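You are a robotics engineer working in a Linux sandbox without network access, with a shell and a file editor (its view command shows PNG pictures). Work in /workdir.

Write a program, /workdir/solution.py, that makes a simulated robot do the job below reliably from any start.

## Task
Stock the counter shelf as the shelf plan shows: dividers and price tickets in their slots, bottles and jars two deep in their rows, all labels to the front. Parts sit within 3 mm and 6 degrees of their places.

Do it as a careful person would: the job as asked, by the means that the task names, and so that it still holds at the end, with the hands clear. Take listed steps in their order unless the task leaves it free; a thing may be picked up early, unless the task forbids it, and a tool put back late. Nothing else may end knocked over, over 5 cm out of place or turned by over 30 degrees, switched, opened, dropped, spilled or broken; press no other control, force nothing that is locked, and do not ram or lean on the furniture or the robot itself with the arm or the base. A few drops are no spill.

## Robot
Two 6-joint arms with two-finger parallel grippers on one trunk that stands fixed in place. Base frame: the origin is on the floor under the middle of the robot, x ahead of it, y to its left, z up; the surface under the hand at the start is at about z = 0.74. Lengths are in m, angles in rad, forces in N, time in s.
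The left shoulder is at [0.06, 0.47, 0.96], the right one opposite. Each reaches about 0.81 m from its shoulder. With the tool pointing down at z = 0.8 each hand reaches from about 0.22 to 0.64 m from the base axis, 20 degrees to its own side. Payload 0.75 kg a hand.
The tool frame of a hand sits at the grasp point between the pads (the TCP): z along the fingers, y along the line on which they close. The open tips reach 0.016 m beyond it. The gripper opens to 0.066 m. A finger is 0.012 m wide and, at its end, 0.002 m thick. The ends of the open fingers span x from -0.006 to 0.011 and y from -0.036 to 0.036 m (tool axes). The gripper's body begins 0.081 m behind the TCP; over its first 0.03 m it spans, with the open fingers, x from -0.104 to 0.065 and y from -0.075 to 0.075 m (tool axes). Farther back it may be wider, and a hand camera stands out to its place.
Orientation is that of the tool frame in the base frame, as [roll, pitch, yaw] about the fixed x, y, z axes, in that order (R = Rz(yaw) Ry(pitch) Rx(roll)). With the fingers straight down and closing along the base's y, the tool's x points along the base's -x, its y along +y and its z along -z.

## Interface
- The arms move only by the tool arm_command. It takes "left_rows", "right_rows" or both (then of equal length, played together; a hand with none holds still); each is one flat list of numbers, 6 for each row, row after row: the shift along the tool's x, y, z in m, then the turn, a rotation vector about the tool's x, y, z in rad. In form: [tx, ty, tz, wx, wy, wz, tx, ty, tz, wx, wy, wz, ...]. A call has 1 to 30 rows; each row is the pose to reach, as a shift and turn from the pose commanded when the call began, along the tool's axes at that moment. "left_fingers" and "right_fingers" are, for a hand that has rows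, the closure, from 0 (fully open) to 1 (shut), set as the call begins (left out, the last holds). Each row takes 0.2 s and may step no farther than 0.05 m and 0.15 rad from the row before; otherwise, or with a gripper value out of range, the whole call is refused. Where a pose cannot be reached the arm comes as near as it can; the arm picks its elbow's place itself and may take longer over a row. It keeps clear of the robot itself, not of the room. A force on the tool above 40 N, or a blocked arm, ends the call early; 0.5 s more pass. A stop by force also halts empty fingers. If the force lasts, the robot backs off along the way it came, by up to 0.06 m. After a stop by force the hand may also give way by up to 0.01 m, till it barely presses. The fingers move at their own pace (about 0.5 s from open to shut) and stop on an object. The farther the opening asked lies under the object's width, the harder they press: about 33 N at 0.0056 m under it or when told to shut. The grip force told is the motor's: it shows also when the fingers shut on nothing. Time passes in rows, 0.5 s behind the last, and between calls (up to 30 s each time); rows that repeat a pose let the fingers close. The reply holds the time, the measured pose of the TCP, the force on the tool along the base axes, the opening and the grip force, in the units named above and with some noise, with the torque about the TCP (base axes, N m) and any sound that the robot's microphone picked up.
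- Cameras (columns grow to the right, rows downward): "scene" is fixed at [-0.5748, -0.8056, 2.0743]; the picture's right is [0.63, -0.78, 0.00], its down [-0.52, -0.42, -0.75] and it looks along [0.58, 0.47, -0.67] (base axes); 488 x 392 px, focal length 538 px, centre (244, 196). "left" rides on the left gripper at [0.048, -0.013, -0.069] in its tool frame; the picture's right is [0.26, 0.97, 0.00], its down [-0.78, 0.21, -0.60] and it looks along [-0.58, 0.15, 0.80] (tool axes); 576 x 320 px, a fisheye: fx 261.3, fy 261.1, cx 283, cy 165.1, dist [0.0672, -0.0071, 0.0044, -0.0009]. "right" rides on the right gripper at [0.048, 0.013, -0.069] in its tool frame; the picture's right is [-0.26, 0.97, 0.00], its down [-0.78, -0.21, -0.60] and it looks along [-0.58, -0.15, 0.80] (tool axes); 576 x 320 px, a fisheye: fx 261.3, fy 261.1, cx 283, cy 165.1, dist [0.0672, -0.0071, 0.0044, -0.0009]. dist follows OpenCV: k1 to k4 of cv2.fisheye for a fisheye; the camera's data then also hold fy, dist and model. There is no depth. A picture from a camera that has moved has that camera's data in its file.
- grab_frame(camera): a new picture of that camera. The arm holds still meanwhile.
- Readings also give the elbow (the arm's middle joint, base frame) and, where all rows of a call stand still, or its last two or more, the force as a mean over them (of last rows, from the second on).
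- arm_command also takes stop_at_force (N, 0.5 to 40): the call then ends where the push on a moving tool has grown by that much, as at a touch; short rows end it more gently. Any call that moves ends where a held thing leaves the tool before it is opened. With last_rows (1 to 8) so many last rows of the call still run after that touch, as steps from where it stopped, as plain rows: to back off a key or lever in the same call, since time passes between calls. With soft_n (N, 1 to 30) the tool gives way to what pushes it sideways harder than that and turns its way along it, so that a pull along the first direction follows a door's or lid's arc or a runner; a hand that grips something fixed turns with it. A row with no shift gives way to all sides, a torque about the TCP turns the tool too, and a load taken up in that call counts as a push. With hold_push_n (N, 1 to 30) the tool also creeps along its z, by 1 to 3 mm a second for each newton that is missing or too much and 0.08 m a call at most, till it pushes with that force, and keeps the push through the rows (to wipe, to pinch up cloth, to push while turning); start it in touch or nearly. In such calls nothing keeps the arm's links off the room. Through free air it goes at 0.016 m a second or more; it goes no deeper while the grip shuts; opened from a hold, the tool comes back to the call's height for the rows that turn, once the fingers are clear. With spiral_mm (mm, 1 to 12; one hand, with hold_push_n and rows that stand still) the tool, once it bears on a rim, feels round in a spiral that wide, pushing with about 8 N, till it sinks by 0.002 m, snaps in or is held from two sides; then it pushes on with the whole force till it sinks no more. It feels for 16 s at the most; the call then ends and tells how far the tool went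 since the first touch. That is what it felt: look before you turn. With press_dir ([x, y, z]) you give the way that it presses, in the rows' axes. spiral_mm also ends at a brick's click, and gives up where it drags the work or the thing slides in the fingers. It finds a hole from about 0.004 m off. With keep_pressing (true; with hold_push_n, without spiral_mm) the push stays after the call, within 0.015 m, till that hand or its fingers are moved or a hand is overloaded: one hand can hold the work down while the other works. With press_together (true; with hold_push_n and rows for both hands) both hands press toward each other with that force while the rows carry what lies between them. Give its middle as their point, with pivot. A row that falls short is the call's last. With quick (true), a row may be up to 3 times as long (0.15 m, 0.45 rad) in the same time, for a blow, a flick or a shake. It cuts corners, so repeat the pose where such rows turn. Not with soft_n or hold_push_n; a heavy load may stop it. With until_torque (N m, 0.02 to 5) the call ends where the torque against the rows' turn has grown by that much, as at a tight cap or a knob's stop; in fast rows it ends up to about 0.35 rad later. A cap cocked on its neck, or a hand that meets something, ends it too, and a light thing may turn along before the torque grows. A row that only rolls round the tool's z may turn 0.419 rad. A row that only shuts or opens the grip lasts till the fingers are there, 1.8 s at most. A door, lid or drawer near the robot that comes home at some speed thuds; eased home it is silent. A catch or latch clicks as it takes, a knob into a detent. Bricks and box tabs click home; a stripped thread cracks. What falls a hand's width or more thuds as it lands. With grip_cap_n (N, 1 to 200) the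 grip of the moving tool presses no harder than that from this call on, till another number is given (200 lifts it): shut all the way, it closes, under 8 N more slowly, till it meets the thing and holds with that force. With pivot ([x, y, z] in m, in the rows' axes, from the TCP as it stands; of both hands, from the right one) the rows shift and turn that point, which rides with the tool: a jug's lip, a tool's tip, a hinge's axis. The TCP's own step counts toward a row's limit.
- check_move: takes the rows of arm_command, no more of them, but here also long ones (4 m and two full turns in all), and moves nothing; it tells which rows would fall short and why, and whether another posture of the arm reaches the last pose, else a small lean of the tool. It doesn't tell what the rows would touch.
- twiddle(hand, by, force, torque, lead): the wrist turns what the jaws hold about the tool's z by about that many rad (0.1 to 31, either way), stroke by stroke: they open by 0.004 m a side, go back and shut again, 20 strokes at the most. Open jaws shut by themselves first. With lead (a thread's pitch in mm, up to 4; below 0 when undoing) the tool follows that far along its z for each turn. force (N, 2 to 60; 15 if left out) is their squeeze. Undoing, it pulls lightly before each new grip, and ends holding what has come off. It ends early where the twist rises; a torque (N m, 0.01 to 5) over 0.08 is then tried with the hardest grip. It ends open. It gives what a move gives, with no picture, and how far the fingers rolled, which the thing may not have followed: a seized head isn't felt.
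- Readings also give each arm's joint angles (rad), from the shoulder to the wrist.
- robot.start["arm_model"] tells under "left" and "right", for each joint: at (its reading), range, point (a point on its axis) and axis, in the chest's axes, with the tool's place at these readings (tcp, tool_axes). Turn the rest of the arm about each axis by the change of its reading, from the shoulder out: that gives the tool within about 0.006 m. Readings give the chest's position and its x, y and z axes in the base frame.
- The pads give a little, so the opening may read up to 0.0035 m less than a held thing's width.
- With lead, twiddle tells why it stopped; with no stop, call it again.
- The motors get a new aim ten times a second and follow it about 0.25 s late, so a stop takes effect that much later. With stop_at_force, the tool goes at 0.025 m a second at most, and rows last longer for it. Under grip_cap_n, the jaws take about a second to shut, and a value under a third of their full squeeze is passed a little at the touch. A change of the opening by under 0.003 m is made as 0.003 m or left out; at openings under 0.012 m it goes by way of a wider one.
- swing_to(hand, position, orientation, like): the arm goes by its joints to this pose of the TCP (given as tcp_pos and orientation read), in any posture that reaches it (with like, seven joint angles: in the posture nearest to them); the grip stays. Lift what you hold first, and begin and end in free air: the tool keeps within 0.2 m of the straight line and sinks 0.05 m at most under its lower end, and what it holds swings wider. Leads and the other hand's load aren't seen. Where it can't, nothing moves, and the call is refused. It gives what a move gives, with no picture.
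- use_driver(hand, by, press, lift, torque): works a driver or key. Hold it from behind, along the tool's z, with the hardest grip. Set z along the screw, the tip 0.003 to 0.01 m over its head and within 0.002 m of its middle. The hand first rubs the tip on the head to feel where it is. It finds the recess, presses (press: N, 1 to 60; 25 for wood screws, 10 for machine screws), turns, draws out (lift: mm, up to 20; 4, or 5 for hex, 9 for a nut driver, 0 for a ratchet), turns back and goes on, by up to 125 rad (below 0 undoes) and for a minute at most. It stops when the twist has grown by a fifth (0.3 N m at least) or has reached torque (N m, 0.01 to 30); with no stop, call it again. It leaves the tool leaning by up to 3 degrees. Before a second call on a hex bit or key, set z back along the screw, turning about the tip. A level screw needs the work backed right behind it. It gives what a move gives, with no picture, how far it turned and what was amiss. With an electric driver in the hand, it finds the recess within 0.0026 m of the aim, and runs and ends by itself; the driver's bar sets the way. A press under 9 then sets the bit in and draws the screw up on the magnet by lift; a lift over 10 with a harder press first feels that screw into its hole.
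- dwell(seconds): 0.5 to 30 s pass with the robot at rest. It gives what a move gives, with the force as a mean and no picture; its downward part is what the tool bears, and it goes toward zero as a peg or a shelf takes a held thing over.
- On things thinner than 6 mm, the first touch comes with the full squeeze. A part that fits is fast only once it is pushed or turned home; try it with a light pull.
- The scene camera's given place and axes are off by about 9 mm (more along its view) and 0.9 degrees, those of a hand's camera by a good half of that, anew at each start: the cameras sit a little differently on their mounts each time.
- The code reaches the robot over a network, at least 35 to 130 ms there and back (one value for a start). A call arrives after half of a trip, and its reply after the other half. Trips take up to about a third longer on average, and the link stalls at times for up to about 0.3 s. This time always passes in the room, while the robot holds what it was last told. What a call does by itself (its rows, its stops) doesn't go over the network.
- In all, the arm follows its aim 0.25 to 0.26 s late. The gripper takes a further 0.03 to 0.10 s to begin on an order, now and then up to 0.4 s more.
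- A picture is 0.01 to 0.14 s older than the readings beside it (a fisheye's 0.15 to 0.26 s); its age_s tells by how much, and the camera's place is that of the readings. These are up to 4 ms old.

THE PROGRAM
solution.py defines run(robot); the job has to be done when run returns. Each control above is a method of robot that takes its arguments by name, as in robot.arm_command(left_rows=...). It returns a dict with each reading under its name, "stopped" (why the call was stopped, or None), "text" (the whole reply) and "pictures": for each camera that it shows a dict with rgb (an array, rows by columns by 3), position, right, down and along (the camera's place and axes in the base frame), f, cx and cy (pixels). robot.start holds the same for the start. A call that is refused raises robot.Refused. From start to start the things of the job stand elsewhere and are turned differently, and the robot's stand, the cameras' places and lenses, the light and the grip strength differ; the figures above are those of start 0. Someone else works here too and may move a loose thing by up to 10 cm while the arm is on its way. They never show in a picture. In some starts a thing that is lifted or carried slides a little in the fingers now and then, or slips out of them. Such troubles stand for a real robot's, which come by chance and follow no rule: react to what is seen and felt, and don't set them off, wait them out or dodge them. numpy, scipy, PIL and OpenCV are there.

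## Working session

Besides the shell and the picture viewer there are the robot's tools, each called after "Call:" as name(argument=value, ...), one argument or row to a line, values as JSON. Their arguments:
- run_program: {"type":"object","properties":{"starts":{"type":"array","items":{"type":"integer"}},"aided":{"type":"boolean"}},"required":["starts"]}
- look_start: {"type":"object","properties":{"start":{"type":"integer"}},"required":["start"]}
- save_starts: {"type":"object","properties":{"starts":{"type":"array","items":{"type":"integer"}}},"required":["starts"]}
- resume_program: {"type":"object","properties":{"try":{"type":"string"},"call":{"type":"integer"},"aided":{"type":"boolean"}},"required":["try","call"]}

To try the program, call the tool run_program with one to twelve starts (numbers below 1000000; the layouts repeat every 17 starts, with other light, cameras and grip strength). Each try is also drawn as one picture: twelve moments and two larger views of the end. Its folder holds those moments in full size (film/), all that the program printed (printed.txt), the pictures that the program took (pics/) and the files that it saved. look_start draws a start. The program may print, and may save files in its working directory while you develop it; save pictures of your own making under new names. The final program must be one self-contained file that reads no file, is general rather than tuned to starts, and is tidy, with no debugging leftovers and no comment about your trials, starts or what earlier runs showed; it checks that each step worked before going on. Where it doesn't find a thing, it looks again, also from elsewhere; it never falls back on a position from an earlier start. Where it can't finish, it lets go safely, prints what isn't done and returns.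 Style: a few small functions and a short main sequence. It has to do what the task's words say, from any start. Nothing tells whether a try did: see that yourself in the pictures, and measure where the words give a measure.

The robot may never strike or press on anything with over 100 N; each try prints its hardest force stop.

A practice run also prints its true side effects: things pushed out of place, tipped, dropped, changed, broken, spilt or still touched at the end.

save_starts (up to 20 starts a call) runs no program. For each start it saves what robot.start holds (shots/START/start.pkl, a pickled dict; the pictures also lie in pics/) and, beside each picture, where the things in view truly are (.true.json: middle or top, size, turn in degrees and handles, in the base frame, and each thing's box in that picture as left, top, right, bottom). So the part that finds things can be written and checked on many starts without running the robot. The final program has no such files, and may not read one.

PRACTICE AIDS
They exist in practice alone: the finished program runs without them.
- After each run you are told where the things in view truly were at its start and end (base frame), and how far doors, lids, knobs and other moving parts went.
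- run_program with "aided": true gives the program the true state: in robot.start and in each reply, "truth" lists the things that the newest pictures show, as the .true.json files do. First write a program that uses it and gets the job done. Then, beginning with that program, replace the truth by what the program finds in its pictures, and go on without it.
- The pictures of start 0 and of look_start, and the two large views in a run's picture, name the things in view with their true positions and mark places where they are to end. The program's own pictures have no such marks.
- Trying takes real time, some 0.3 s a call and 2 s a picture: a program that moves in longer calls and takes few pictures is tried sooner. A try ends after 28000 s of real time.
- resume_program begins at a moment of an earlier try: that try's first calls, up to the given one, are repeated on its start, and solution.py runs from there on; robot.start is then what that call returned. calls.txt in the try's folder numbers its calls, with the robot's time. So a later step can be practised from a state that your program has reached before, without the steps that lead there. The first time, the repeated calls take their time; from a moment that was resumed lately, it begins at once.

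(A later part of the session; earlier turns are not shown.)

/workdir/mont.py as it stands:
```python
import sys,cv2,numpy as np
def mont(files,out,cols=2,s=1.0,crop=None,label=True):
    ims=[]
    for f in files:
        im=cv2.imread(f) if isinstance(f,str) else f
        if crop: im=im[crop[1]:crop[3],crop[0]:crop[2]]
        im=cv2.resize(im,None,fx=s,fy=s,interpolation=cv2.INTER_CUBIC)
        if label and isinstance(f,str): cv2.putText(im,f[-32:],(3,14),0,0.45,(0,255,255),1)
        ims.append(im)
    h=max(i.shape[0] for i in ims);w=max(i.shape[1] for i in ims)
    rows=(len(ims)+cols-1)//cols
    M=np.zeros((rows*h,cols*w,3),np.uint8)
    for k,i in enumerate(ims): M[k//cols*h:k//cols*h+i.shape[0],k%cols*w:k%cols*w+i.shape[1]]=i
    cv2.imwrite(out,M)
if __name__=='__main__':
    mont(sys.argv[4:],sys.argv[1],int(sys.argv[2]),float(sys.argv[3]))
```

```bash
cd /workdir; cat src/j*.py dev/rec.py dev/full.py; cat dev/common.py; cat tl.py; ls runs | tail -30
```

```text
# ---------------------------------------------------------------- the job

KINDS, STEPS_PER_THING, PATIENCE = (Divider, Ticket, Bottle, Jar), 7, 5


def next_place(scene, thing):
    for place in thing.places():
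        if scene.vacant(place, thing):
            return place
    raise Trouble(f'no place is free for the {thing}')


def look_closely(scene, thing):
    """Fit a standing container and read its label, from as many sides as it takes."""
    arm = scene.nearest(thing.T[:3, 3])
    scene.park(arm.other)
    for toward in (-1, 0, .6), (-.7, -.7, .6), (-.7, .7, .6):
        if not thing.label_read and arm.face(thing.marks(), toward, .1 + thing.HEIGHT / 2, scene.obstacles(arm)):
            views = [arm.look()]
            refine(scene, thing, views)
            read_label(scene, thing, views)


def move_plate(scene, thing):
    """Bring a divider or a ticket into its slot. Tells whether it sits there."""
    thing.target = next_place(scene, thing)
    if scene.holder(thing) or thing.off(thing.target) > 1:
        arm, grasp, passes = plan_plate(scene, thing, thing.target)
        if not arm.load:
            pick(scene, arm, thing, grasp)
        for left in reversed(range(passes)):
            hand_over(scene, scene.holder(thing), thing.target, left)
        insert(scene, scene.holder(thing), thing.target)
    return thing.off(thing.target) <= 1


def stands_right(scene, thing):
    """Whether a container stands well within what is allowed; less to spare is asked for with each move."""
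    return thing.label_read and thing.off(next_place(scene, thing)) < min(.62 + .06 * thing.moves, .95)


def move_container(scene, thing):
    """Take a bottle or a jar one move toward its place. Tells whether it stands there."""
    if not scene.holder(thing):
        if not thing.label_read:
            look_closely(scene, thing)
        if stands_right(scene, thing):
            return True
        arm, grasp, thing.target = plan_container(scene, thing, next_place(scene, thing))
        pick(scene, arm, thing, grasp)
    set_down(scene, scene.holder(thing), thing.target)
    thing.moves += 1
    return stands_right(scene, thing)


def get_clear(scene, arm):
    """Bring a hand that may be in touch with something into free air. A hand that has lost its load opens."""
    if arm.load and not arm.holds(arm.load):
        arm.load = None
    if arm.load:
        arm.rise(max(arm.load.SHELVED + arm.load.LIFT - arm.load.T[2, 3], .015 * arm.stopped))
    elif arm.stopped or arm.clearance(arm.q, arm.opening, scene.goods()) < .008:
        arm.grip(min(arm.opening + .016, OPEN))
        arm.line(arm.drawn_in(backed_off(arm.tool(arm.target)), .604), .008)
    if arm.stopped:
        arm.swing(arm.q)


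def recover(scene, thing, give_up):
    """After a step that did not work: keep the thing in the hand, or else count it as lost, so that it is looked for again."""
    for arm in sorted(scene.arms, key=lambda arm: arm.load is not None):
        with suppress(Trouble):
            get_clear(scene, arm)
            if arm.load and give_up:
                put_away(scene, arm)
    if thing and not scene.holder(thing):
        scene.lose(thing)


def next_thing(scene, kind, failures):
    """What is in a hand, else what is on the shelf but not yet right, else the front one in the supply; another after failures."""
    waiting = sorted((thing for thing in scene.known(kind) if not thing.stocked), key=lambda thing: thing.T[0, 3] - on_shelf(thing.T))
    choice = [thing for thing in waiting if scene.holder(thing)] or waiting
    return choice[failures // 3 % len(choice)] if choice else None


def stock(scene, kind):
    """Bring the things of one kind to their places, trying again in other ways whatever does not work."""
    failures = 0
    for steps_left in reversed(range(kind.COUNT * STEPS_PER_THING)):
        thing = None
        try:
            if not any(arm.load for arm in scene.arms):
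                scene.search(kind)
            thing = next_thing(scene, kind, failures)
            if thing is None or failures > 2 * PATIENCE:
                return
            thing.failures = failures
            thing.stocked = move_plate(scene, thing) if isinstance(thing, Plate) else move_container(scene, thing)
            failures *= not thing.stocked
        except Trouble as trouble:
            report(trouble)
            failures += 1
            recover(scene, thing, failures > PATIENCE or not steps_left)


def review(scene):
    """Look over the shelf once more from both sides; what is no longer as it was put has to be stocked again."""
    views = []
    for arm in scene.arms:
        scene.park(arm.other)
        marks = lattice((0, DEPTH / 2, DEPTH), np.linspace(-.06, .19, 6) * arm.side, (.82, .9))
        if arm.face(marks, (-.7, 0, 1), .26, scene.obstacles(arm)):
            views.append(scene.anchored(arm.look()))
    for thing in scene.known():
        put = thing.T
        if thing.stocked and sum(len(thing.visible_edges(view, put, UNDERFOOT + scene.goods(thing))) for view in views) > 30:
            try:
                refine(scene, thing, views)
                thing.stocked = thing.label_read = thing.off(put) < 1.4
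            except Trouble:
                scene.lose(thing)


def report(trouble):
    print(trouble)


def run(robot):
    scene = Scene(robot)
    try:
        scene.prepare()
        for kind in KINDS:
            scene.survey(kind)
        for kind in KINDS:
            stock(scene, kind)
        review(scene)
        for kind in KINDS:
            stock(scene, kind)
        for arm in scene.arms:
            scene.park(arm)
    except Trouble as trouble:
        report(trouble)
        recover(scene, None, True)
    for kind in KINDS:
        left = kind.COUNT - sum(thing.stocked for thing in scene.known(kind))
        if left:
            print(f'Not done: {left} of the {kind.COUNT} {kind.__name__.lower()}s.')
import pickle, traceback, time
np.set_printoptions(precision=4, suppress=True, linewidth=200)
LOG = []
NOTES = []


class Recorder:
    def __init__(self, robot):
        self.robot, self.start, self.Refused = robot, robot.start, robot.Refused
        self.keep('start', {}, robot.start)

    def keep(self, name, args, reply):
        r = dict(reply)
        r['pictures'] = {k: {a: b for a, b in p.items() if a != 'rgb'} for k, p in (reply.get('pictures') or {}).items()}
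        LOG.append((name, args, r))

    def __getattr__(self, name):
        def call(**args):
            try:
                reply = getattr(self.robot, name)(**args)
            except self.robot.Refused as e:
                LOG.append((name, args, {'refused': str(e)}))
                raise
            self.keep(name, dict(args), reply)
            if reply.get('stopped'):
                print('STOP', len(LOG) - 1, reply['stopped'][:90])
            return reply
        return call


def note(tag, **what):
    NOTES.append(dict(what, tag=tag, call=len(LOG) - 1))


def arm_state(a, first=True):
    if first:
        return dict(arm_state(a, False), partner=arm_state(a.other, False))
    return {k: np.copy(v) if isinstance(v, np.ndarray) else v for k, v in vars(a).items() if k in ('name', 'base', 'offset', 'mount', 'q', 'opening', 'command', 'heading', 'bias', 'target', 'hold')}


def recorded(main):
    def run(robot):
        try:
            main(Recorder(robot))
        except Exception:
            t = traceback.format_exc(); note("crash", text=t); print(t.strip().split("\n")[-1][:150])
        finally:
            pickle.dump((LOG, NOTES), open('log.pkl', 'wb'))
    return run

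_run = run


@recorded
def run(robot):
    try:
        _run(robot)
    finally:
        print(' '.join(n['kind'][0] + '-+'[int(n['stocked'])] for n in NOTES if n['tag'] == 'moved'))
        robot.grab_frame(camera='scene')


rad = np.radians
SCENE = []


def mm(x):
    return ' '.join('%.1f' % (v * 1e3) for v in np.ravel(x))


def tw(x):
    return mm(x[:3]) + '/' + ' '.join('%.1f' % v for v in np.degrees(x[3:]))


def things_state():
    return [(type(t).__name__, t.name, t.T.copy()) for s in SCENE for t in s.things]


def hook(owner, name):
    def wrap_it(new):
        old = getattr(owner, name) if not isinstance(owner, dict) else owner[name]
        f = lambda *a, **k: new(old, *a, **k)
        owner.__setitem__(name, f) if isinstance(owner, dict) else setattr(owner, name, f)
    return wrap_it


@hook(Scene, '__init__')
def _(old, self, robot):
    old(self, robot); SCENE[:] = [self]


@hook(Arm, 'look')
def _(old, self):
    import sys
    v = old(self); v.call = len(LOG) - 1
    names, f = [], sys._getframe()
    while f:
        if f.f_code.co_name not in ('_', '<lambda>', 'look_again', '<listcomp>'): names.append(f.f_code.co_name)
        f = f.f_back
    note('look', why=names[0], arm=arm_state(self), things=things_state())
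    return v


@hook(Scene, 'prepare')
def _(old, self):
    old(self)
    for a in self.arms: note('cal', arm=arm_state(a))


@hook(Scene, 'sort_out')
def _(old, self, kind, views, count, middle, z):
    t = time.process_time(); out = old(self, kind, views, count, middle, z)
    note('sort', kind=kind.__name__, views=[v.call for v in views], count=count, things=things_state(), found=[(t.name, t.T.copy()) for t in out], cpu=time.process_time() - t)
    return out


def say(*a):
    note('say', text=' '.join(map(str, a)))


@hook(globals(), 'refine')
def _(old, scene, thing, views, frame=None):
    import sys
    h = scene.holder(thing); T0 = thing.T.copy(); why = sys._getframe(2).f_code.co_name
    rec = dict(why=why, kind=type(thing).__name__, name=thing.name, index=scene.things.index(thing), before=T0, views=[v.call for v in views], frame=frame,
               holder=h and arm_state(h), things=things_state())
    try:
        old(scene, thing, views, frame)
    finally:
        note('refine', after=thing.T.copy(), share=SHARE[0], **rec)


SHARE = [0]


@hook(Thing, 'track')
def _(old, *a, **k):
    out = old(*a, **k); SHARE[0] = out[1]; return out


@hook(Container, 'read_label')
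def _(old, self, views, solids=()):
    out = old(self, views, solids); note('label', kind=type(self).__name__, name=self.name, angle=out[0], score=out[1], T=self.T.copy(), views=[v.call for v in views]); return out


@hook(Arm, 'settle')
def _(old, self, target, point, within, tries=5):
    n = len(LOG); old(self, target, point, within, tries)
    note('settle', ok=np.linalg.norm(self.miss(target, point) / within) < 1, calls=len(LOG) - n, miss=self.miss(target, point), arm=arm_state(self), load=self.load and type(self.load).__name__)


@hook(Arm, 'follow')
def _(old, self, path, *a, **k):
    old(self, path, *a, **k); note('follow', name=self.name, q=self.q, target=self.target, command=self.command, heading=self.heading, bias=self.bias, load=self.load and type(self.load).__name__)


for _name in 'move_plate', 'move_container':
    @hook(globals(), _name)
    def _(old, scene, thing):
        note('move', kind=type(thing).__name__, name=thing.name, T=thing.T.copy())
        ok = False
        try:
            ok = old(scene, thing); return ok
        finally:
            place = min(thing.places(), key=thing.off)
            note('moved', kind=type(thing).__name__, name=thing.name, T=thing.T.copy(), stocked=bool(ok), off=min(between(np.array(thing.ways(place)), thing.T), key=np.linalg.norm))


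def report(trouble):
    note('say', text='TROUBLE %s @%s' % (trouble, '>'.join(f.name for f in traceback.extract_tb(trouble.__traceback__) if f.name not in ('_', '<lambda>', 'stock'))))
    print(len(LOG) - 1, str(trouble)[4:70])


@hook(globals(), 'slide_in')
def _(old, arm, slot):
    n = len(LOG); ok = old(arm, slot); say('slide', arm.name[0], ok, len(LOG) - n); return ok


@hook(globals(), 'pick')
def _(old, scene, arm, thing, grasp):
    T = thing.T @ grasp
    say('pick', arm.name[0], 'tilt %.0f heading %.0f' % (np.degrees(np.arccos(-T[2, 2])), np.degrees(np.arctan2(T[1, 2], T[0, 2]))), 'cam', 'under' if T[2, 0] < 0 else 'over')
    old(scene, arm, thing, grasp)
"tl.py run [first last]: timeline"
import sys
from off import *
r=Run(sys.argv[1]);a,b=([int(x) for x in sys.argv[2:4]]+[99999] if sys.argv[2:] else [0,99999])[:2]
for n in r.notes:
    c=n['call'];t=n['tag']
    if not a<=c<=b: continue
    if t=='move': print('==',c,n['kind'],n['name'],mm(n['T'][:3,3]))
    elif t=='moved': print(' =>',c,n['stocked'],tw(n['off']))
    elif t=='refine':
        tr=truth_at(r,c,n['kind'],n['after'])
        print('  ',c,n['why'][:8],'%.2f'%n['share'],'d',tw(between(n['before'],n['after'])),'| err %s %.1f'%(mm(tr[0]),tr[1]) if tr else '')
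    elif t=='label': print('  ',c,'label',n['name'],'%.0f %.2f'%(np.degrees(n['angle']),n['score']))
    elif t=='settle': print('  ',c,'settle',n['arm']['name'][0],n['ok'],n['calls'],mm(n['miss']))
    elif t=='sort': print('  ',c,'sort',n['kind'],len(n['views']),[x and x[:3] for x,_ in n['found']])
    elif t=='say': print('  ',c,'*',n['text'])
    elif t=='crash': print(n['text'][-int(os.environ.get('TB',300)):])
014_start2
014_start3
014_start8
015_start10
015_start2
015_start3
015_start8
016_start0
017_start0
017_start13
017_start3
017_start8
018_start34
018_start37
018_start38
018_start42
018_start44
018_start47
019_start52
019_start53
019_start55
019_start56
019_start58
019_start59
019_start61
019_start62
019_start63
019_start64
019_start65
019_start67
```

```bash
cd /workdir; export OMP_NUM_THREADS=1 OPENBLAS_NUM_THREADS=1; cat off.py; cat ov.py; python3 tl.py runs/019_start59 225 400 2>&1 | cut -c1-170 || true
```

```text
"""offline helpers"""
from lib import *
import pickle,glob,json,os
from mont import mont
np.set_printoptions(precision=4,suppress=True,linewidth=200)
class NOBODY:
    solids=staticmethod(lambda:[])
class Run:
    def __init__(s,d):
        s.dir=d if d.startswith('/') else '/workdir/runs/'+d;s.log,s.notes=pickle.load(open(s.dir+'/log.pkl','rb'));s.start=s.log[0][2]
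        files=sorted([f for f in glob.glob(s.dir+'/pics/*.png') if not os.path.basename(f).startswith('000')],key=lambda f:int(os.path.basename(f).split('_')[0]))
        calls=[i for i,l in enumerate(s.log) if l[0]=='grab_frame'];s.files=dict(zip(calls[::-1],files[::-1]))
    def picture(s,n,name):
        p=dict(s.log[n][2]['pictures'][name]);p['rgb']=cv2.imread(s.files[n])[...,::-1].copy();return p
    def arm(s,state):
        a=Arm(s,state['name']);vars(a).update({k:v for k,v in state.items() if k!='partner'});a.other=s.arm(state['partner']) if 'partner' in state else NOBODY;return a
    def view(s,note,key='arm'):
        a=s.fresh(s.arm(note[key]),note['call']);n=note['call']
        while a.name not in s.log[n][2].get('pictures',{}): n-=1
        v=View(s.picture(n,a.name),a);v.call=n;return v
    def fresh(s,a,n):
        while 'left_tcp_pos' not in s.log[n][2]: n-=1
        for x in a,a.other:
            if x is not NOBODY: x.read(s.log[n][2])
        return a
    def tagged(s,tag,name=None): return [n for n in s.notes if n['tag']==tag and (name is None or n['arm']['name']==name)]
def bgr(v,s=1,gamma=1):
    im=(255*(v.rgb[...,::-1].clip(0,255)/255)**gamma).astype(np.uint8)
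    return cv2.resize(im,None,fx=s,fy=s,interpolation=cv2.INTER_CUBIC) if s!=1 else np.ascontiguousarray(im)
def dots(im,uv,s=1,c=(0,255,0),r=1):
    for u in np.reshape(uv,(-1,2)): cv2.circle(im,tuple(np.int32((u+.5)*s).tolist()),r,c,-1)
    return im
def truth(start):
    T={}
    for f in glob.glob(f'/workdir/shots/{start%17}/pics/*.true.json'):
        for t in json.load(open(f))['things']: T[(t['name'],tuple(t['centre']))]=t
    return list(T.values())
def true_base(r):
    l,rr=[r.arm(r.tagged('cal',h)[-1]['arm']).shoulder for h in('left','right')]
    d=l-rr;yaw=np.arctan2(d[1],d[0])-np.pi/2;m=(l+rr)/2
    return upright(m[0],m[1],0,yaw)@pose((-.06,0,0))
def things(r,start,word):
    B=true_base(r);return [(t,B@upright(*t['centre'],np.radians(t['yaw']))) for t in truth(start) if word in t['name']]
def zoom(v,P,f=900,w=500,h=400,gamma=.7):
    "upright pinhole picture toward P; returns image and a projector"
    e=v.T[:3,3];z=unit(np.array(P)-e);x=np.cross(z,Z) if abs(z[2])<.97 else np.cross(z,X)*-1;x=unit(x);R=np.c_[x,np.cross(z,x),z]
    g=np.stack(np.meshgrid((np.arange(w)-w/2)/f,(np.arange(h)-h/2)/f),-1);g=np.concatenate([g,np.ones((h,w,1))],-1)@R.T
    uv=v.project(e+g).astype(np.float32);im=cv2.remap(bgr(v,1,gamma),uv,None,cv2.INTER_CUBIC)
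    def pr(Q):
        Q=(np.asarray(Q)-e)@R;return Q[...,:2]/Q[...,2:]*f+(w/2,h/2)
    return im,pr
SURVEYS={int(d.split('start')[1]):d for d in sorted(glob.glob('/workdir/runs/00[78]_start*'))}
def sheet(r,notes,out='/workdir/tmp/a.png',cols=4,s=1,crop=None,draw=None):
    ims=[]
    for n in notes:
        v=r.view(n);im=bgr(v,s,.75)
        if draw: draw(im,v,n)
        if crop: im=np.ascontiguousarray(im[crop[1]*s:crop[3]*s,crop[0]*s:crop[2]*s])
        cv2.putText(im,'%d %s'%(n['call'],n['tag']),(3,14),0,.5,(0,255,255),1);ims.append(im)
    mont(ims,out,cols)
def shelf_at(r):
    p=inv(true_base(r))[:2,3]*1e3;return np.array([np.round((p[0]-30)/50)*50+30,np.round((p[1]-25)/50)*50+25])/1e3
def mm(x): return ' '.join('%.1f'%(v*1e3) for v in np.ravel(x))
def tw(x): return mm(x[:3])+'/'+' '.join('%.1f'%v for v in np.degrees(x[3:]))
KINDS={k.__name__:k for k in(Divider,Ticket,Bottle,Jar)}
def truth_at(r,call,kind,T):
    "true pose (top middle, upright assumed) of the thing nearest to T at this call"
    if not hasattr(r,'shelf'): r.shelf=shelf_at(r)
    L=r.log[call][2].get('truth')
    if not L: return None
    k=KINDS[kind];c=apply(T,(0,0,-k.HEIGHT/2));best=None
    for t in L:
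        if kind.lower() in t['name']:
            p=np.array(t['centre'])-(*r.shelf,0)
            if best is None or np.linalg.norm(p-c)<np.linalg.norm(best[0]-c): best=p,t
    return best and (c-best[0],np.degrees(wrap(yaw_of(T)-np.radians(best[1]['yaw']))) if k is not Divider else np.degrees(wrap(2*(yaw_of(T)-np.radians(best[1]['yaw'])))/2),best[1])
def looks(r): return {n['call']:n for n in r.tagged('look')}
def mk(state): return [KINDS[k](T,n) for k,n,T in state]
def overlay(r,n,size=(450,340),which='after',gamma=.7):
    "zoomed pictures of a refine note, with the fitted edges"
    th=mk(n['things']);t=th.pop(n['index']);t.T=n[which];S=UNDERFOOT+[s for o in th for s in o.solids()];out=[];L=looks(r)
    for c in n['views']:
        v=r.view(L[c]);P=apply(t.T,(0,0,-t.HEIGHT/2));d=np.linalg.norm(P-v.T[:3,3])
        im,pr=zoom(v,P,min(size)*d/(max(t.HEIGHT,getattr(t,'LENGTH',0)*.8)+.04),*size,gamma)
        e=t.visible_edges(v,t.T,S)
        if len(e):
            uv,nr,st=find_edges(v,e,inv(t.T)@v.T,2);ok=(st>2.5)&(abs(((uv-v.project(apply(t.T,e[:,:3])))*nr).sum(1))<1.2)
            dots(im,pr(apply(t.T,e[ok,:3]))-.5,1,(0,255,0),1);dots(im,pr(apply(t.T,e[~ok,:3]))-.5,1,(0,0,255),1)
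        cv2.putText(im,'%d %s %s %.2f'%(c,L[c]['arm']['name'][0],n['why'],n['share']),(3,14),0,.5,(0,255,255),1);out.append(im)
    return out
def scene_at(r,call):
    "offline scene as of the last look at or before this call, with the arms as at this call"
    n=[n for n in r.tagged('look') if n['call']<=call][-1];sc=Scene(r);sc.things=mk(n['things'])
    for a in sc.arms:
        st=n['arm'] if n['arm']['name']==a.name else n['arm']['partner'];vars(a).update({k:v for k,v in st.items() if k!='partner'})
        a.open_view=r.view([x for x in r.tagged('look',a.name) if x['why']=='calibrate'][-1])
    for m in r.notes:
        if n['call']<=m['call']<=call and m['tag']=='refine':
            sc.things[m['index']].T=m['after']
    for m in r.tagged('follow'):
        if m['call']<=call:
            a=sc.arms[m['name']=='right'];a.q,a.target,a.command=m['q'],m['target'],m['command']
    return sc
"ov.py run call...: overlays of the refine notes at these calls"
import sys
from off import *
r=Run(sys.argv[1]);ims=[]
for n in r.tagged('refine'):
    if str(n['call']) in sys.argv[2:]: ims+=overlay(r,n,which=os.environ.get('W','after'))
if os.path.exists('tmp/a.png'): os.remove('tmp/a.png')
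mont(ims,'/workdir/tmp/a.png',4)
Traceback (most recent call last):
  File "/workdir/tl.py", line 4, in <module>
    r=Run(sys.argv[1]);a,b=([int(x) for x in sys.argv[2:4]]+[99999] if sys.argv[2:] else [0,99999])[:2]
  File "/workdir/off.py", line 10, in __init__
    s.dir=d if d.startswith('/') else '/workdir/runs/'+d;s.log,s.notes=pickle.load(open(s.dir+'/log.pkl','rb'));s.start=s.log[0][2]
                                                                                   ~~~~^^^^^^^^^^^^^^^^^^^^^^^
FileNotFoundError: [Errno 2] No such file or directory: '/workdir/runs/runs/019_start59/log.pkl'
```

```bash
cd /workdir; cat tmp/i1.py tmp/u1.py tmp/u5.py tmp/x1.py
```

```text
import sys;sys.path.insert(0,'/workdir')
from off import *
r=Run(sys.argv[1]);a,b=map(int,sys.argv[2:4]);sh=shelf_at(r)
arm=None
for n in r.notes:
    c=n['call']
    if n['tag']=='settle': arm=r.arm(n['arm'])
    if n['tag']=='follow' and a<=c<=b and n['load'] and arm and arm.name==n['name'] and arm.hold is not None:
        k=KINDS[n['load']];T=arm.tool(n['q'])@arm.hold;G=arm.tool(n['target'])@arm.hold
        bot=lambda T:apply(T,(0,0,-k.HEIGHT));t=truth_at(r,c,n['load'],T)
        f=r.log[c][2].get(arm.name+'_force')
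        print(c,'goal',mm(bot(G)),'is',mm(bot(T)-bot(G)),'| true mid',mm(np.array(t[2]['centre'])-(*sh,0)),'err',mm(t[0]),'tilt',t[2].get('tilt'),f,''.join('-+'[int(h>0)] for h in n['heading']))
import sys;sys.path.insert(0,'/workdir')
from off import *
r=Run(sys.argv[1]);a,b=map(int,sys.argv[2:4])
F={n['call']:n for n in r.tagged('follow')}
for i in range(a,min(b+1,len(r.log))):
    nm,args,rep=r.log[i]
    if nm=='grab_frame': continue
    h='left' if 'left_rows' in args or args.get('hand')=='left' else 'right'
    t=rep.get('text','');t=' | '.join(l for l in t.split('\n') if not any(l.startswith(k) for k in('left_','right_','time','chest')))
    print(i,nm[:3],h[0],len(args.get(h+'_rows',[]))//6,np.delete(rep.get(h+'_joint angles',np.zeros(7)),2),'cmd',F[i]['command'] if i in F else '',rep.get(h+'_force'),t[:330])
"per call: opening, grip force, truth of nearest container"
import sys;sys.path.insert(0,'/workdir')
from off import *
r=Run(sys.argv[1]);a,b=map(int,sys.argv[2:4]);h=sys.argv[4] if sys.argv[4:] else 'left';sh=shelf_at(r)
arm=r.arm({k:v for k,v in r.tagged('cal',h)[-1]['arm'].items() if k!='partner'})
for i in range(a,min(b+1,len(r.log))):
    nm,args,rep=r.log[i]
    if 'refused' in rep: print(i,rep);continue
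    if h+'_rows' not in args and args.get('hand')!=h: continue
    arm.read(rep);T=arm.T;pad=apply(T,PAD);L=rep.get('truth') or []
    t=min(L,key=lambda t:np.linalg.norm(np.array(t['centre'])-(*sh,0)-pad+Z*(.087 if 'bottle' in t['name'] else .03)),default=None)
    print(i,len(args.get(h+'_rows',[]))//6,'pad',mm(pad),'tilt %.0f'%np.degrees(np.arccos(-T[2,2])),'op %.1f f %.0f'%(rep[h+'_opening']*1e3,rep[h+'_finger_force']),'F',rep[h+'_force'][2],t and (t['name'][-6:],mm(np.array(t['centre'])-(*sh,0)-pad),t.get('tilt')),(rep.get('stopped') or '')[:60],rep.get('sound') or '')
"first troubles of each run"
import sys;sys.path.insert(0,'/workdir')
from off import *
for d in sorted(glob.glob('/workdir/runs/'+sys.argv[1])):
    r=Run(d);out=[];last=None;kind=''
    for n in r.notes:
        if n['tag']=='move': kind=n['kind'][0]
        if n['tag']=='say' and n['text'].startswith('TROUBLE'):
            a,b=n['text'][8:].split(' @');key=(a[:40],b)
            if key!=last: out.append('%d %s %s @%s'%(n['call'],kind,a.replace('the ','').replace('has stopped: stopped in ','').split(';')[0][:60],'>'.join(b.split('>')[1:4])))
            last=key
        if n['tag']=='crash': out.append(n['text'][-300:])
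    print(d.split('/')[-1],' '.join(n['text'][6:].replace('True','+').replace('False','-').replace(' ','') for n in r.tagged('say') if n['text'].startswith('slide')))
    for x in out[:int(sys.argv[2])]: print('   ',x)
```

```bash
cd /workdir; export OMP_NUM_THREADS=1 OPENBLAS_NUM_THREADS=1; python3 tl.py 019_start59 235 400 2>&1 | cut -c1-170
```

```text
   236 insert 0.89 d -0.0 0.1 -0.5/0.0 -0.1 -0.0 | err 1.2 -0.8 -0.5 -0.1
 => 236 True -0.3 1.4 -0.5/0.1 -0.3 -0.1
== 236 Ticket coriander -102.8 -59.9 794.0
   236 * pick l tilt 10 heading -89 cam over
   240 take 0.85 d -1.9 -0.1 -0.2/-0.0 -0.0 -0.7 | err -0.9 -0.0 -2.2 0.0
   242 settle l True 1 -0.5 0.0 -0.8
   248 inspect 0.84 d 0.2 0.0 1.9/-0.0 -0.0 0.0 | err 0.3 0.0 0.1 -0.3
   251 settle l True 2 0.2 0.9 0.2
   260 * slide l True 12
   261 insert 0.95 d -1.9 -0.0 3.2/0.0 -8.9 0.0 | err 0.3 -0.4 0.4 0.1
   266 inspect 0.88 d -0.9 -0.0 0.3/-0.0 -0.1 -0.0 | err 0.4 -0.1 0.1 -0.2
   268 settle l True 1 -0.1 0.4 -0.2
   276 * slide l True 10
   277 insert 0.93 d -3.0 0.0 3.2/0.0 -9.1 0.0 | err 0.3 -0.3 0.0 0.2
   282 inspect 0.88 d 0.6 0.0 0.3/-0.0 0.7 0.0 | err -0.3 -0.2 -0.0 -0.2
   284 settle l True 1 0.6 0.7 -0.5
   292 * slide l True 10
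   293 insert 0.93 d -3.3 0.0 3.1/0.0 -8.8 0.0 | err 0.1 -0.0 -0.1 0.1
 => 294 False -3.5 -0.2 38.2/0.3 -9.0 -0.2
   294 * TROUBLE the coriander ticket does not go into its slot @move_plate>insert
== 295 Ticket coriander 9.9 123.2 862.8
 => 295 False -3.2 0.1 44.8/0.4 -9.1 -0.2
   295 * TROUBLE no hand can bring the coriander ticket to its slot @move_plate>plan_plate
== 296 Ticket coriander 10.2 122.9 863.8
 => 296 False -2.9 0.4 45.8/0.5 -9.2 -0.2
   296 * TROUBLE no hand can bring the coriander ticket to its slot @move_plate>plan_plate
== 297 Ticket coriander 10.3 122.6 864.8
 => 297 False -2.6 0.5 46.8/0.5 -9.2 -0.2
   297 * TROUBLE no hand can bring the coriander ticket to its slot @move_plate>plan_plate
== 298 Ticket coriander 10.6 122.4 866.0
 => 298 False -2.4 0.8 48.0/0.6 -9.3 -0.2
   298 * TROUBLE no hand can bring the coriander ticket to its slot @move_plate>plan_plate
== 299 Ticket coriander 10.7 122.3 867.1
 => 299 False -2.3 0.9 49.1/0.7 -9.4 -0.2
   299 * TROUBLE no hand can bring the coriander ticket to its slot @move_plate>plan_plate
   315 sort Ticket 1 []
   317 sort Ticket 2 []
   319 sort Ticket 3 []
   321 sort Ticket 4 []
   325 sort Ticket 5 []
   328 sort Ticket 1 []
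   330 sort Ticket 2 ['cor']
   333 sort Ticket 3 []
   336 sort Ticket 4 []
   339 sort Ticket 5 []
== 339 Ticket cheese -101.6 23.6 794.2
   339 * pick r tilt 5 heading 87 cam over
   343 take 0.95 d 0.6 -0.3 0.5/-0.4 0.0 -0.3 | err -1.0 -1.0 -1.3 -0.8
   346 settle r True 2 0.1 0.6 0.2
   352 inspect 0.59 d -0.3 0.0 1.0/0.0 -0.8 -0.0 | err 0.2 -0.6 0.4 0.1
   355 settle r True 2 -0.1 0.1 0.2
   364 * slide r True 12
   365 insert 0.73 d 0.6 -0.0 0.5/0.0 -0.2 -0.0 | err 0.6 -1.4 0.2 0.1
   368 insert 0.87 d 0.1 0.0 -0.2/-0.0 0.1 -0.1 | err 1.7 -1.4 -0.0 0.0
 => 368 True 0.2 1.8 -0.0/0.2 -0.4 0.0
   373 sort Ticket 1 ['cor']
   375 sort Ticket 2 ['cor']
   377 sort Ticket 3 ['cor']
== 377 Ticket coriander 48.9 -202.0 816.6
   377 * pick r tilt 10 heading -178 cam over
   380 take 0.85 d 2.5 -0.2 0.3/0.1 0.0 0.1 | err 41.4 -43.4 -1.1 89.9
   382 settle r True 1 -1.0 -0.2 -1.7
 => 384 False 321.9 40.3 4.3/-1.3 0.1 90.2
   384 * TROUBLE the right arm has stopped: stopped in row 8 (right hand): the force on the tool passed its limit at 44 N (the readings are from after the stop); the comm
== 385 Ticket coriander 49.6 -202.2 824.4
 => 386 False 322.0 38.1 12.3/-2.9 1.3 90.1
   386 * TROUBLE the right arm has stopped: stopped in row 4 (right hand): the force on the tool passed its limit at 54 N (the readings are from after the stop); the comm
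== 388 Ticket coriander 47.7 -201.9 830.0
 => 389 False 321.7 36.8 15.6/-3.0 1.3 90.1
   389 * TROUBLE the right arm has stopped: stopped in row 5 (right hand): the force on the tool passed its limit at 52 N (the readings are from after the stop); the comm
== 390 Ticket coriander 45.8 -201.5 836.8
 => 391 False 321.9 37.9 32.6/-2.6 0.9 89.7
   391 * TROUBLE the right arm has stopped: stopped in row 4 (right hand): the force on the tool passed its limit at 45 N (the readings are from after the stop); the comm
   397 sort Ticket 1 []
   399 sort Ticket 2 ['cor']
```

```bash
cd /workdir; export OMP_NUM_THREADS=1 OPENBLAS_NUM_THREADS=1; python3 tmp/i1.py 019_start59 248 294 | cut -c1-170; python3 ov.py 019_start59 248 261 266 277 282 293
```

```text
249 goal 9.8 147.7 791.1 is 0.5 0.6 -0.7 | true mid 10.0 118.0 819.0 err 0.3 25.2 -5.2 tilt 7 [5.7, -4.3, -1.6] --++--
250 goal 10.6 147.2 784.1 is -0.9 1.7 -1.0 | true mid 10.0 118.0 812.0 err -0.3 25.8 -5.5 tilt 8 [-2.6, 1.4, 1.0] -+++--
251 goal 10.6 147.2 784.1 is 0.2 0.9 0.2 | true mid 11.0 118.0 813.0 err -0.3 24.9 -5.3 tilt 8 [-0.5, -0.2, 2.0] -+++--
252 goal 10.1 114.1 786.9 is 1.1 0.4 1.0 | true mid 11.0 117.0 812.0 err 0.0 0.7 -0.3 tilt 8 [1.5, -0.6, 1.5] -+++--
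253 goal 9.7 114.3 785.4 is -0.2 1.2 -1.3 | true mid 10.0 118.0 808.0 err -0.5 0.6 -0.1 tilt 7 [-3.8, 3.2, 1.4] -+++--
254 goal 9.3 114.6 783.8 is 0.1 1.1 0.1 | true mid 10.0 119.0 807.0 err -0.6 -0.3 0.7 tilt 7 [-0.1, 1.2, 0.9] -+++--
255 goal 8.9 114.9 782.3 is 0.5 0.9 1.2 | true mid 10.0 119.0 807.0 err -0.6 -0.2 0.3 tilt 7 [-1.1, 1.1, 2.9] -+++--
256 goal 8.5 115.2 780.8 is 1.1 1.0 0.8 | true mid 10.0 119.0 805.0 err -0.4 0.1 0.4 tilt 7 [-0.3, 0.3, 1.3] -+++--
257 goal 9.7 116.1 780.2 is 0.1 0.4 -0.2 | true mid 10.0 119.0 804.0 err -0.2 0.5 -0.2 tilt 7 [-0.1, 0.9, 1.2] -+++--
258 goal 9.7 122.8 779.2 is -0.0 -3.4 -3.8 | true mid 10.0 122.0 800.0 err -0.3 0.5 -0.8 tilt 11 [3.7, -2.9, 3.7] -+++--
259 goal 9.7 122.3 775.1 is 0.2 -2.4 -0.7 | true mid 10.0 122.0 800.0 err -0.1 1.1 -1.9 tilt 12 [2.0, -1.7, 7.0] -+++--
260 goal 9.7 121.0 766.0 is 1.7 2.2 6.9 | true mid 11.0 122.0 800.0 err 0.3 1.4 -3.1 tilt 9 [-12.0, 11.9, 9.0] ++--++
262 goal 9.7 121.0 806.0 is 1.6 -1.3 0.7 | true mid 11.0 119.0 834.0 err 0.1 0.7 -3.3 tilt 9 [1.0, -0.3, -3.8] +---++
264 goal 9.8 126.0 807.1 is 0.3 -1.7 0.9 | true mid 10.0 119.0 835.0 err -0.0 1.7 -3.3 tilt 0 [-6.7, 4.8, 0.0] ++--++
267 goal 9.8 119.0 792.0 is -0.9 0.3 -0.9 | true mid 9.0 117.0 819.0 err -0.0 1.5 -3.9 tilt 7 [7.3, -5.6, -2.6] --++--
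268 goal 10.6 118.4 785.1 is -0.2 0.5 -0.3 | true mid 10.0 117.0 813.0 err 0.3 1.2 -4.1 tilt 7 [1.0, -1.3, 2.5] -+++--
269 goal 10.1 114.1 786.9 is -0.4 0.9 -0.7 | true mid 10.0 118.0 810.0 err -0.4 0.0 0.0 tilt 7 [1.8, -1.7, 2.6] -+++--
270 goal 9.7 114.3 785.4 is -0.5 0.3 -0.1 | true mid 9.0 118.0 809.0 err 0.2 -0.2 0.1 tilt 7 [-1.6, 1.9, 2.2] -+++--
271 goal 9.3 114.6 783.8 is 0.2 0.6 -0.8 | true mid 10.0 118.0 807.0 err -0.5 0.3 -0.1 tilt 7 [-2.4, 3.5, 0.9] -+++--
272 goal 8.9 114.9 782.3 is 0.6 0.8 0.2 | true mid 10.0 119.0 806.0 err -0.4 -0.2 0.2 tilt 7 [-2.5, 1.3, 0.9] -+++--
273 goal 9.5 115.8 780.2 is 0.3 0.8 -2.0 | true mid 10.0 120.0 802.0 err -0.1 -0.3 -0.0 tilt 8 [2.6, -2.2, 5.4] -+++--
274 goal 9.5 122.8 779.2 is -0.0 -3.6 -4.9 | true mid 9.0 122.0 800.0 err 0.4 0.5 -1.9 tilt 12 [8.5, -8.0, 5.4] -+++--
275 goal 9.5 122.3 775.1 is -0.1 -2.9 -0.9 | true mid 9.0 122.0 800.0 err 0.4 0.6 -2.0 tilt 12 [2.9, -3.7, 6.8] -+++--
276 goal 9.5 121.0 766.0 is 1.9 2.2 6.5 | true mid 11.0 123.0 800.0 err 0.3 0.4 -3.5 tilt 9 [-12.0, 11.3, 7.1] ++--++
278 goal 9.5 121.0 806.0 is 0.8 -1.4 -0.4 | true mid 10.0 119.0 833.0 err 0.2 0.8 -3.4 tilt 9 [-0.2, -0.5, -3.1] +---++
280 goal 9.8 125.1 807.0 is 0.1 -0.2 0.9 | true mid 10.0 120.0 835.0 err -0.2 1.2 -3.4 tilt 0 [-6.4, 7.4, -1.3] ++-++-
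283 goal 9.8 118.8 791.9 is 0.4 1.2 -0.5 | true mid 10.0 119.0 819.0 err 0.2 0.5 -3.6 tilt 8 [7.0, -7.1, -0.9] --++--
284 goal 10.5 118.2 785.0 is 0.4 0.8 -0.5 | true mid 11.0 118.0 812.0 err -0.1 0.7 -3.5 tilt 8 [-0.1, 0.6, 1.1] -+++--
285 goal 10.0 114.1 786.9 is -0.5 1.2 -1.7 | true mid 10.0 119.0 809.0 err -0.4 -0.5 -0.0 tilt 8 [1.6, -0.7, 1.2] -+++--
286 goal 9.7 114.4 785.4 is -0.2 1.5 -1.5 | true mid 10.0 119.0 807.0 err -0.5 -0.0 0.7 tilt 8 [-0.6, 1.4, 2.2] -+++--
287 goal 9.3 114.7 783.8 is 0.3 1.1 -0.4 | true mid 10.0 119.0 807.0 err -0.3 -0.1 0.2 tilt 8 [0.3, -0.4, 2.5] -+++--
288 goal 8.9 115.0 782.3 is 0.5 2.5 -3.3 | true mid 10.0 121.0 802.0 err -0.3 -0.6 0.7 tilt 7 [-5.2, 4.2, -0.2] -+++--
289 goal 9.4 117.4 780.2 is 0.2 1.4 -5.3 | true mid 10.0 122.0 800.0 err -0.2 -0.1 -1.3 tilt 11 [3.5, -2.5, 4.7] -+++--
290 goal 9.4 122.8 779.2 is 0.1 -3.6 -4.7 | true mid 9.0 122.0 800.0 err 0.5 0.4 -1.7 tilt 12 [9.3, -8.6, 6.1] -+++--
291 goal 9.4 122.3 775.1 is 0.1 -2.7 -0.7 | true mid 9.0 123.0 800.0 err 0.5 -0.2 -1.8 tilt 12 [5.1, -6.5, 8.6] -+++--
292 goal 9.4 121.0 766.0 is 1.7 2.2 6.6 | true mid 11.0 123.0 800.0 err 0.1 0.3 -3.4 tilt 9 [-11.5, 12.2, 7.6] ++--++
294 goal 9.4 121.0 806.0 is 0.4 -1.0 -0.8 | true mid 10.0 120.0 833.0 err -0.3 0.1 -3.8 tilt 9 [0.2, -0.4, -3.8] +--++-
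```

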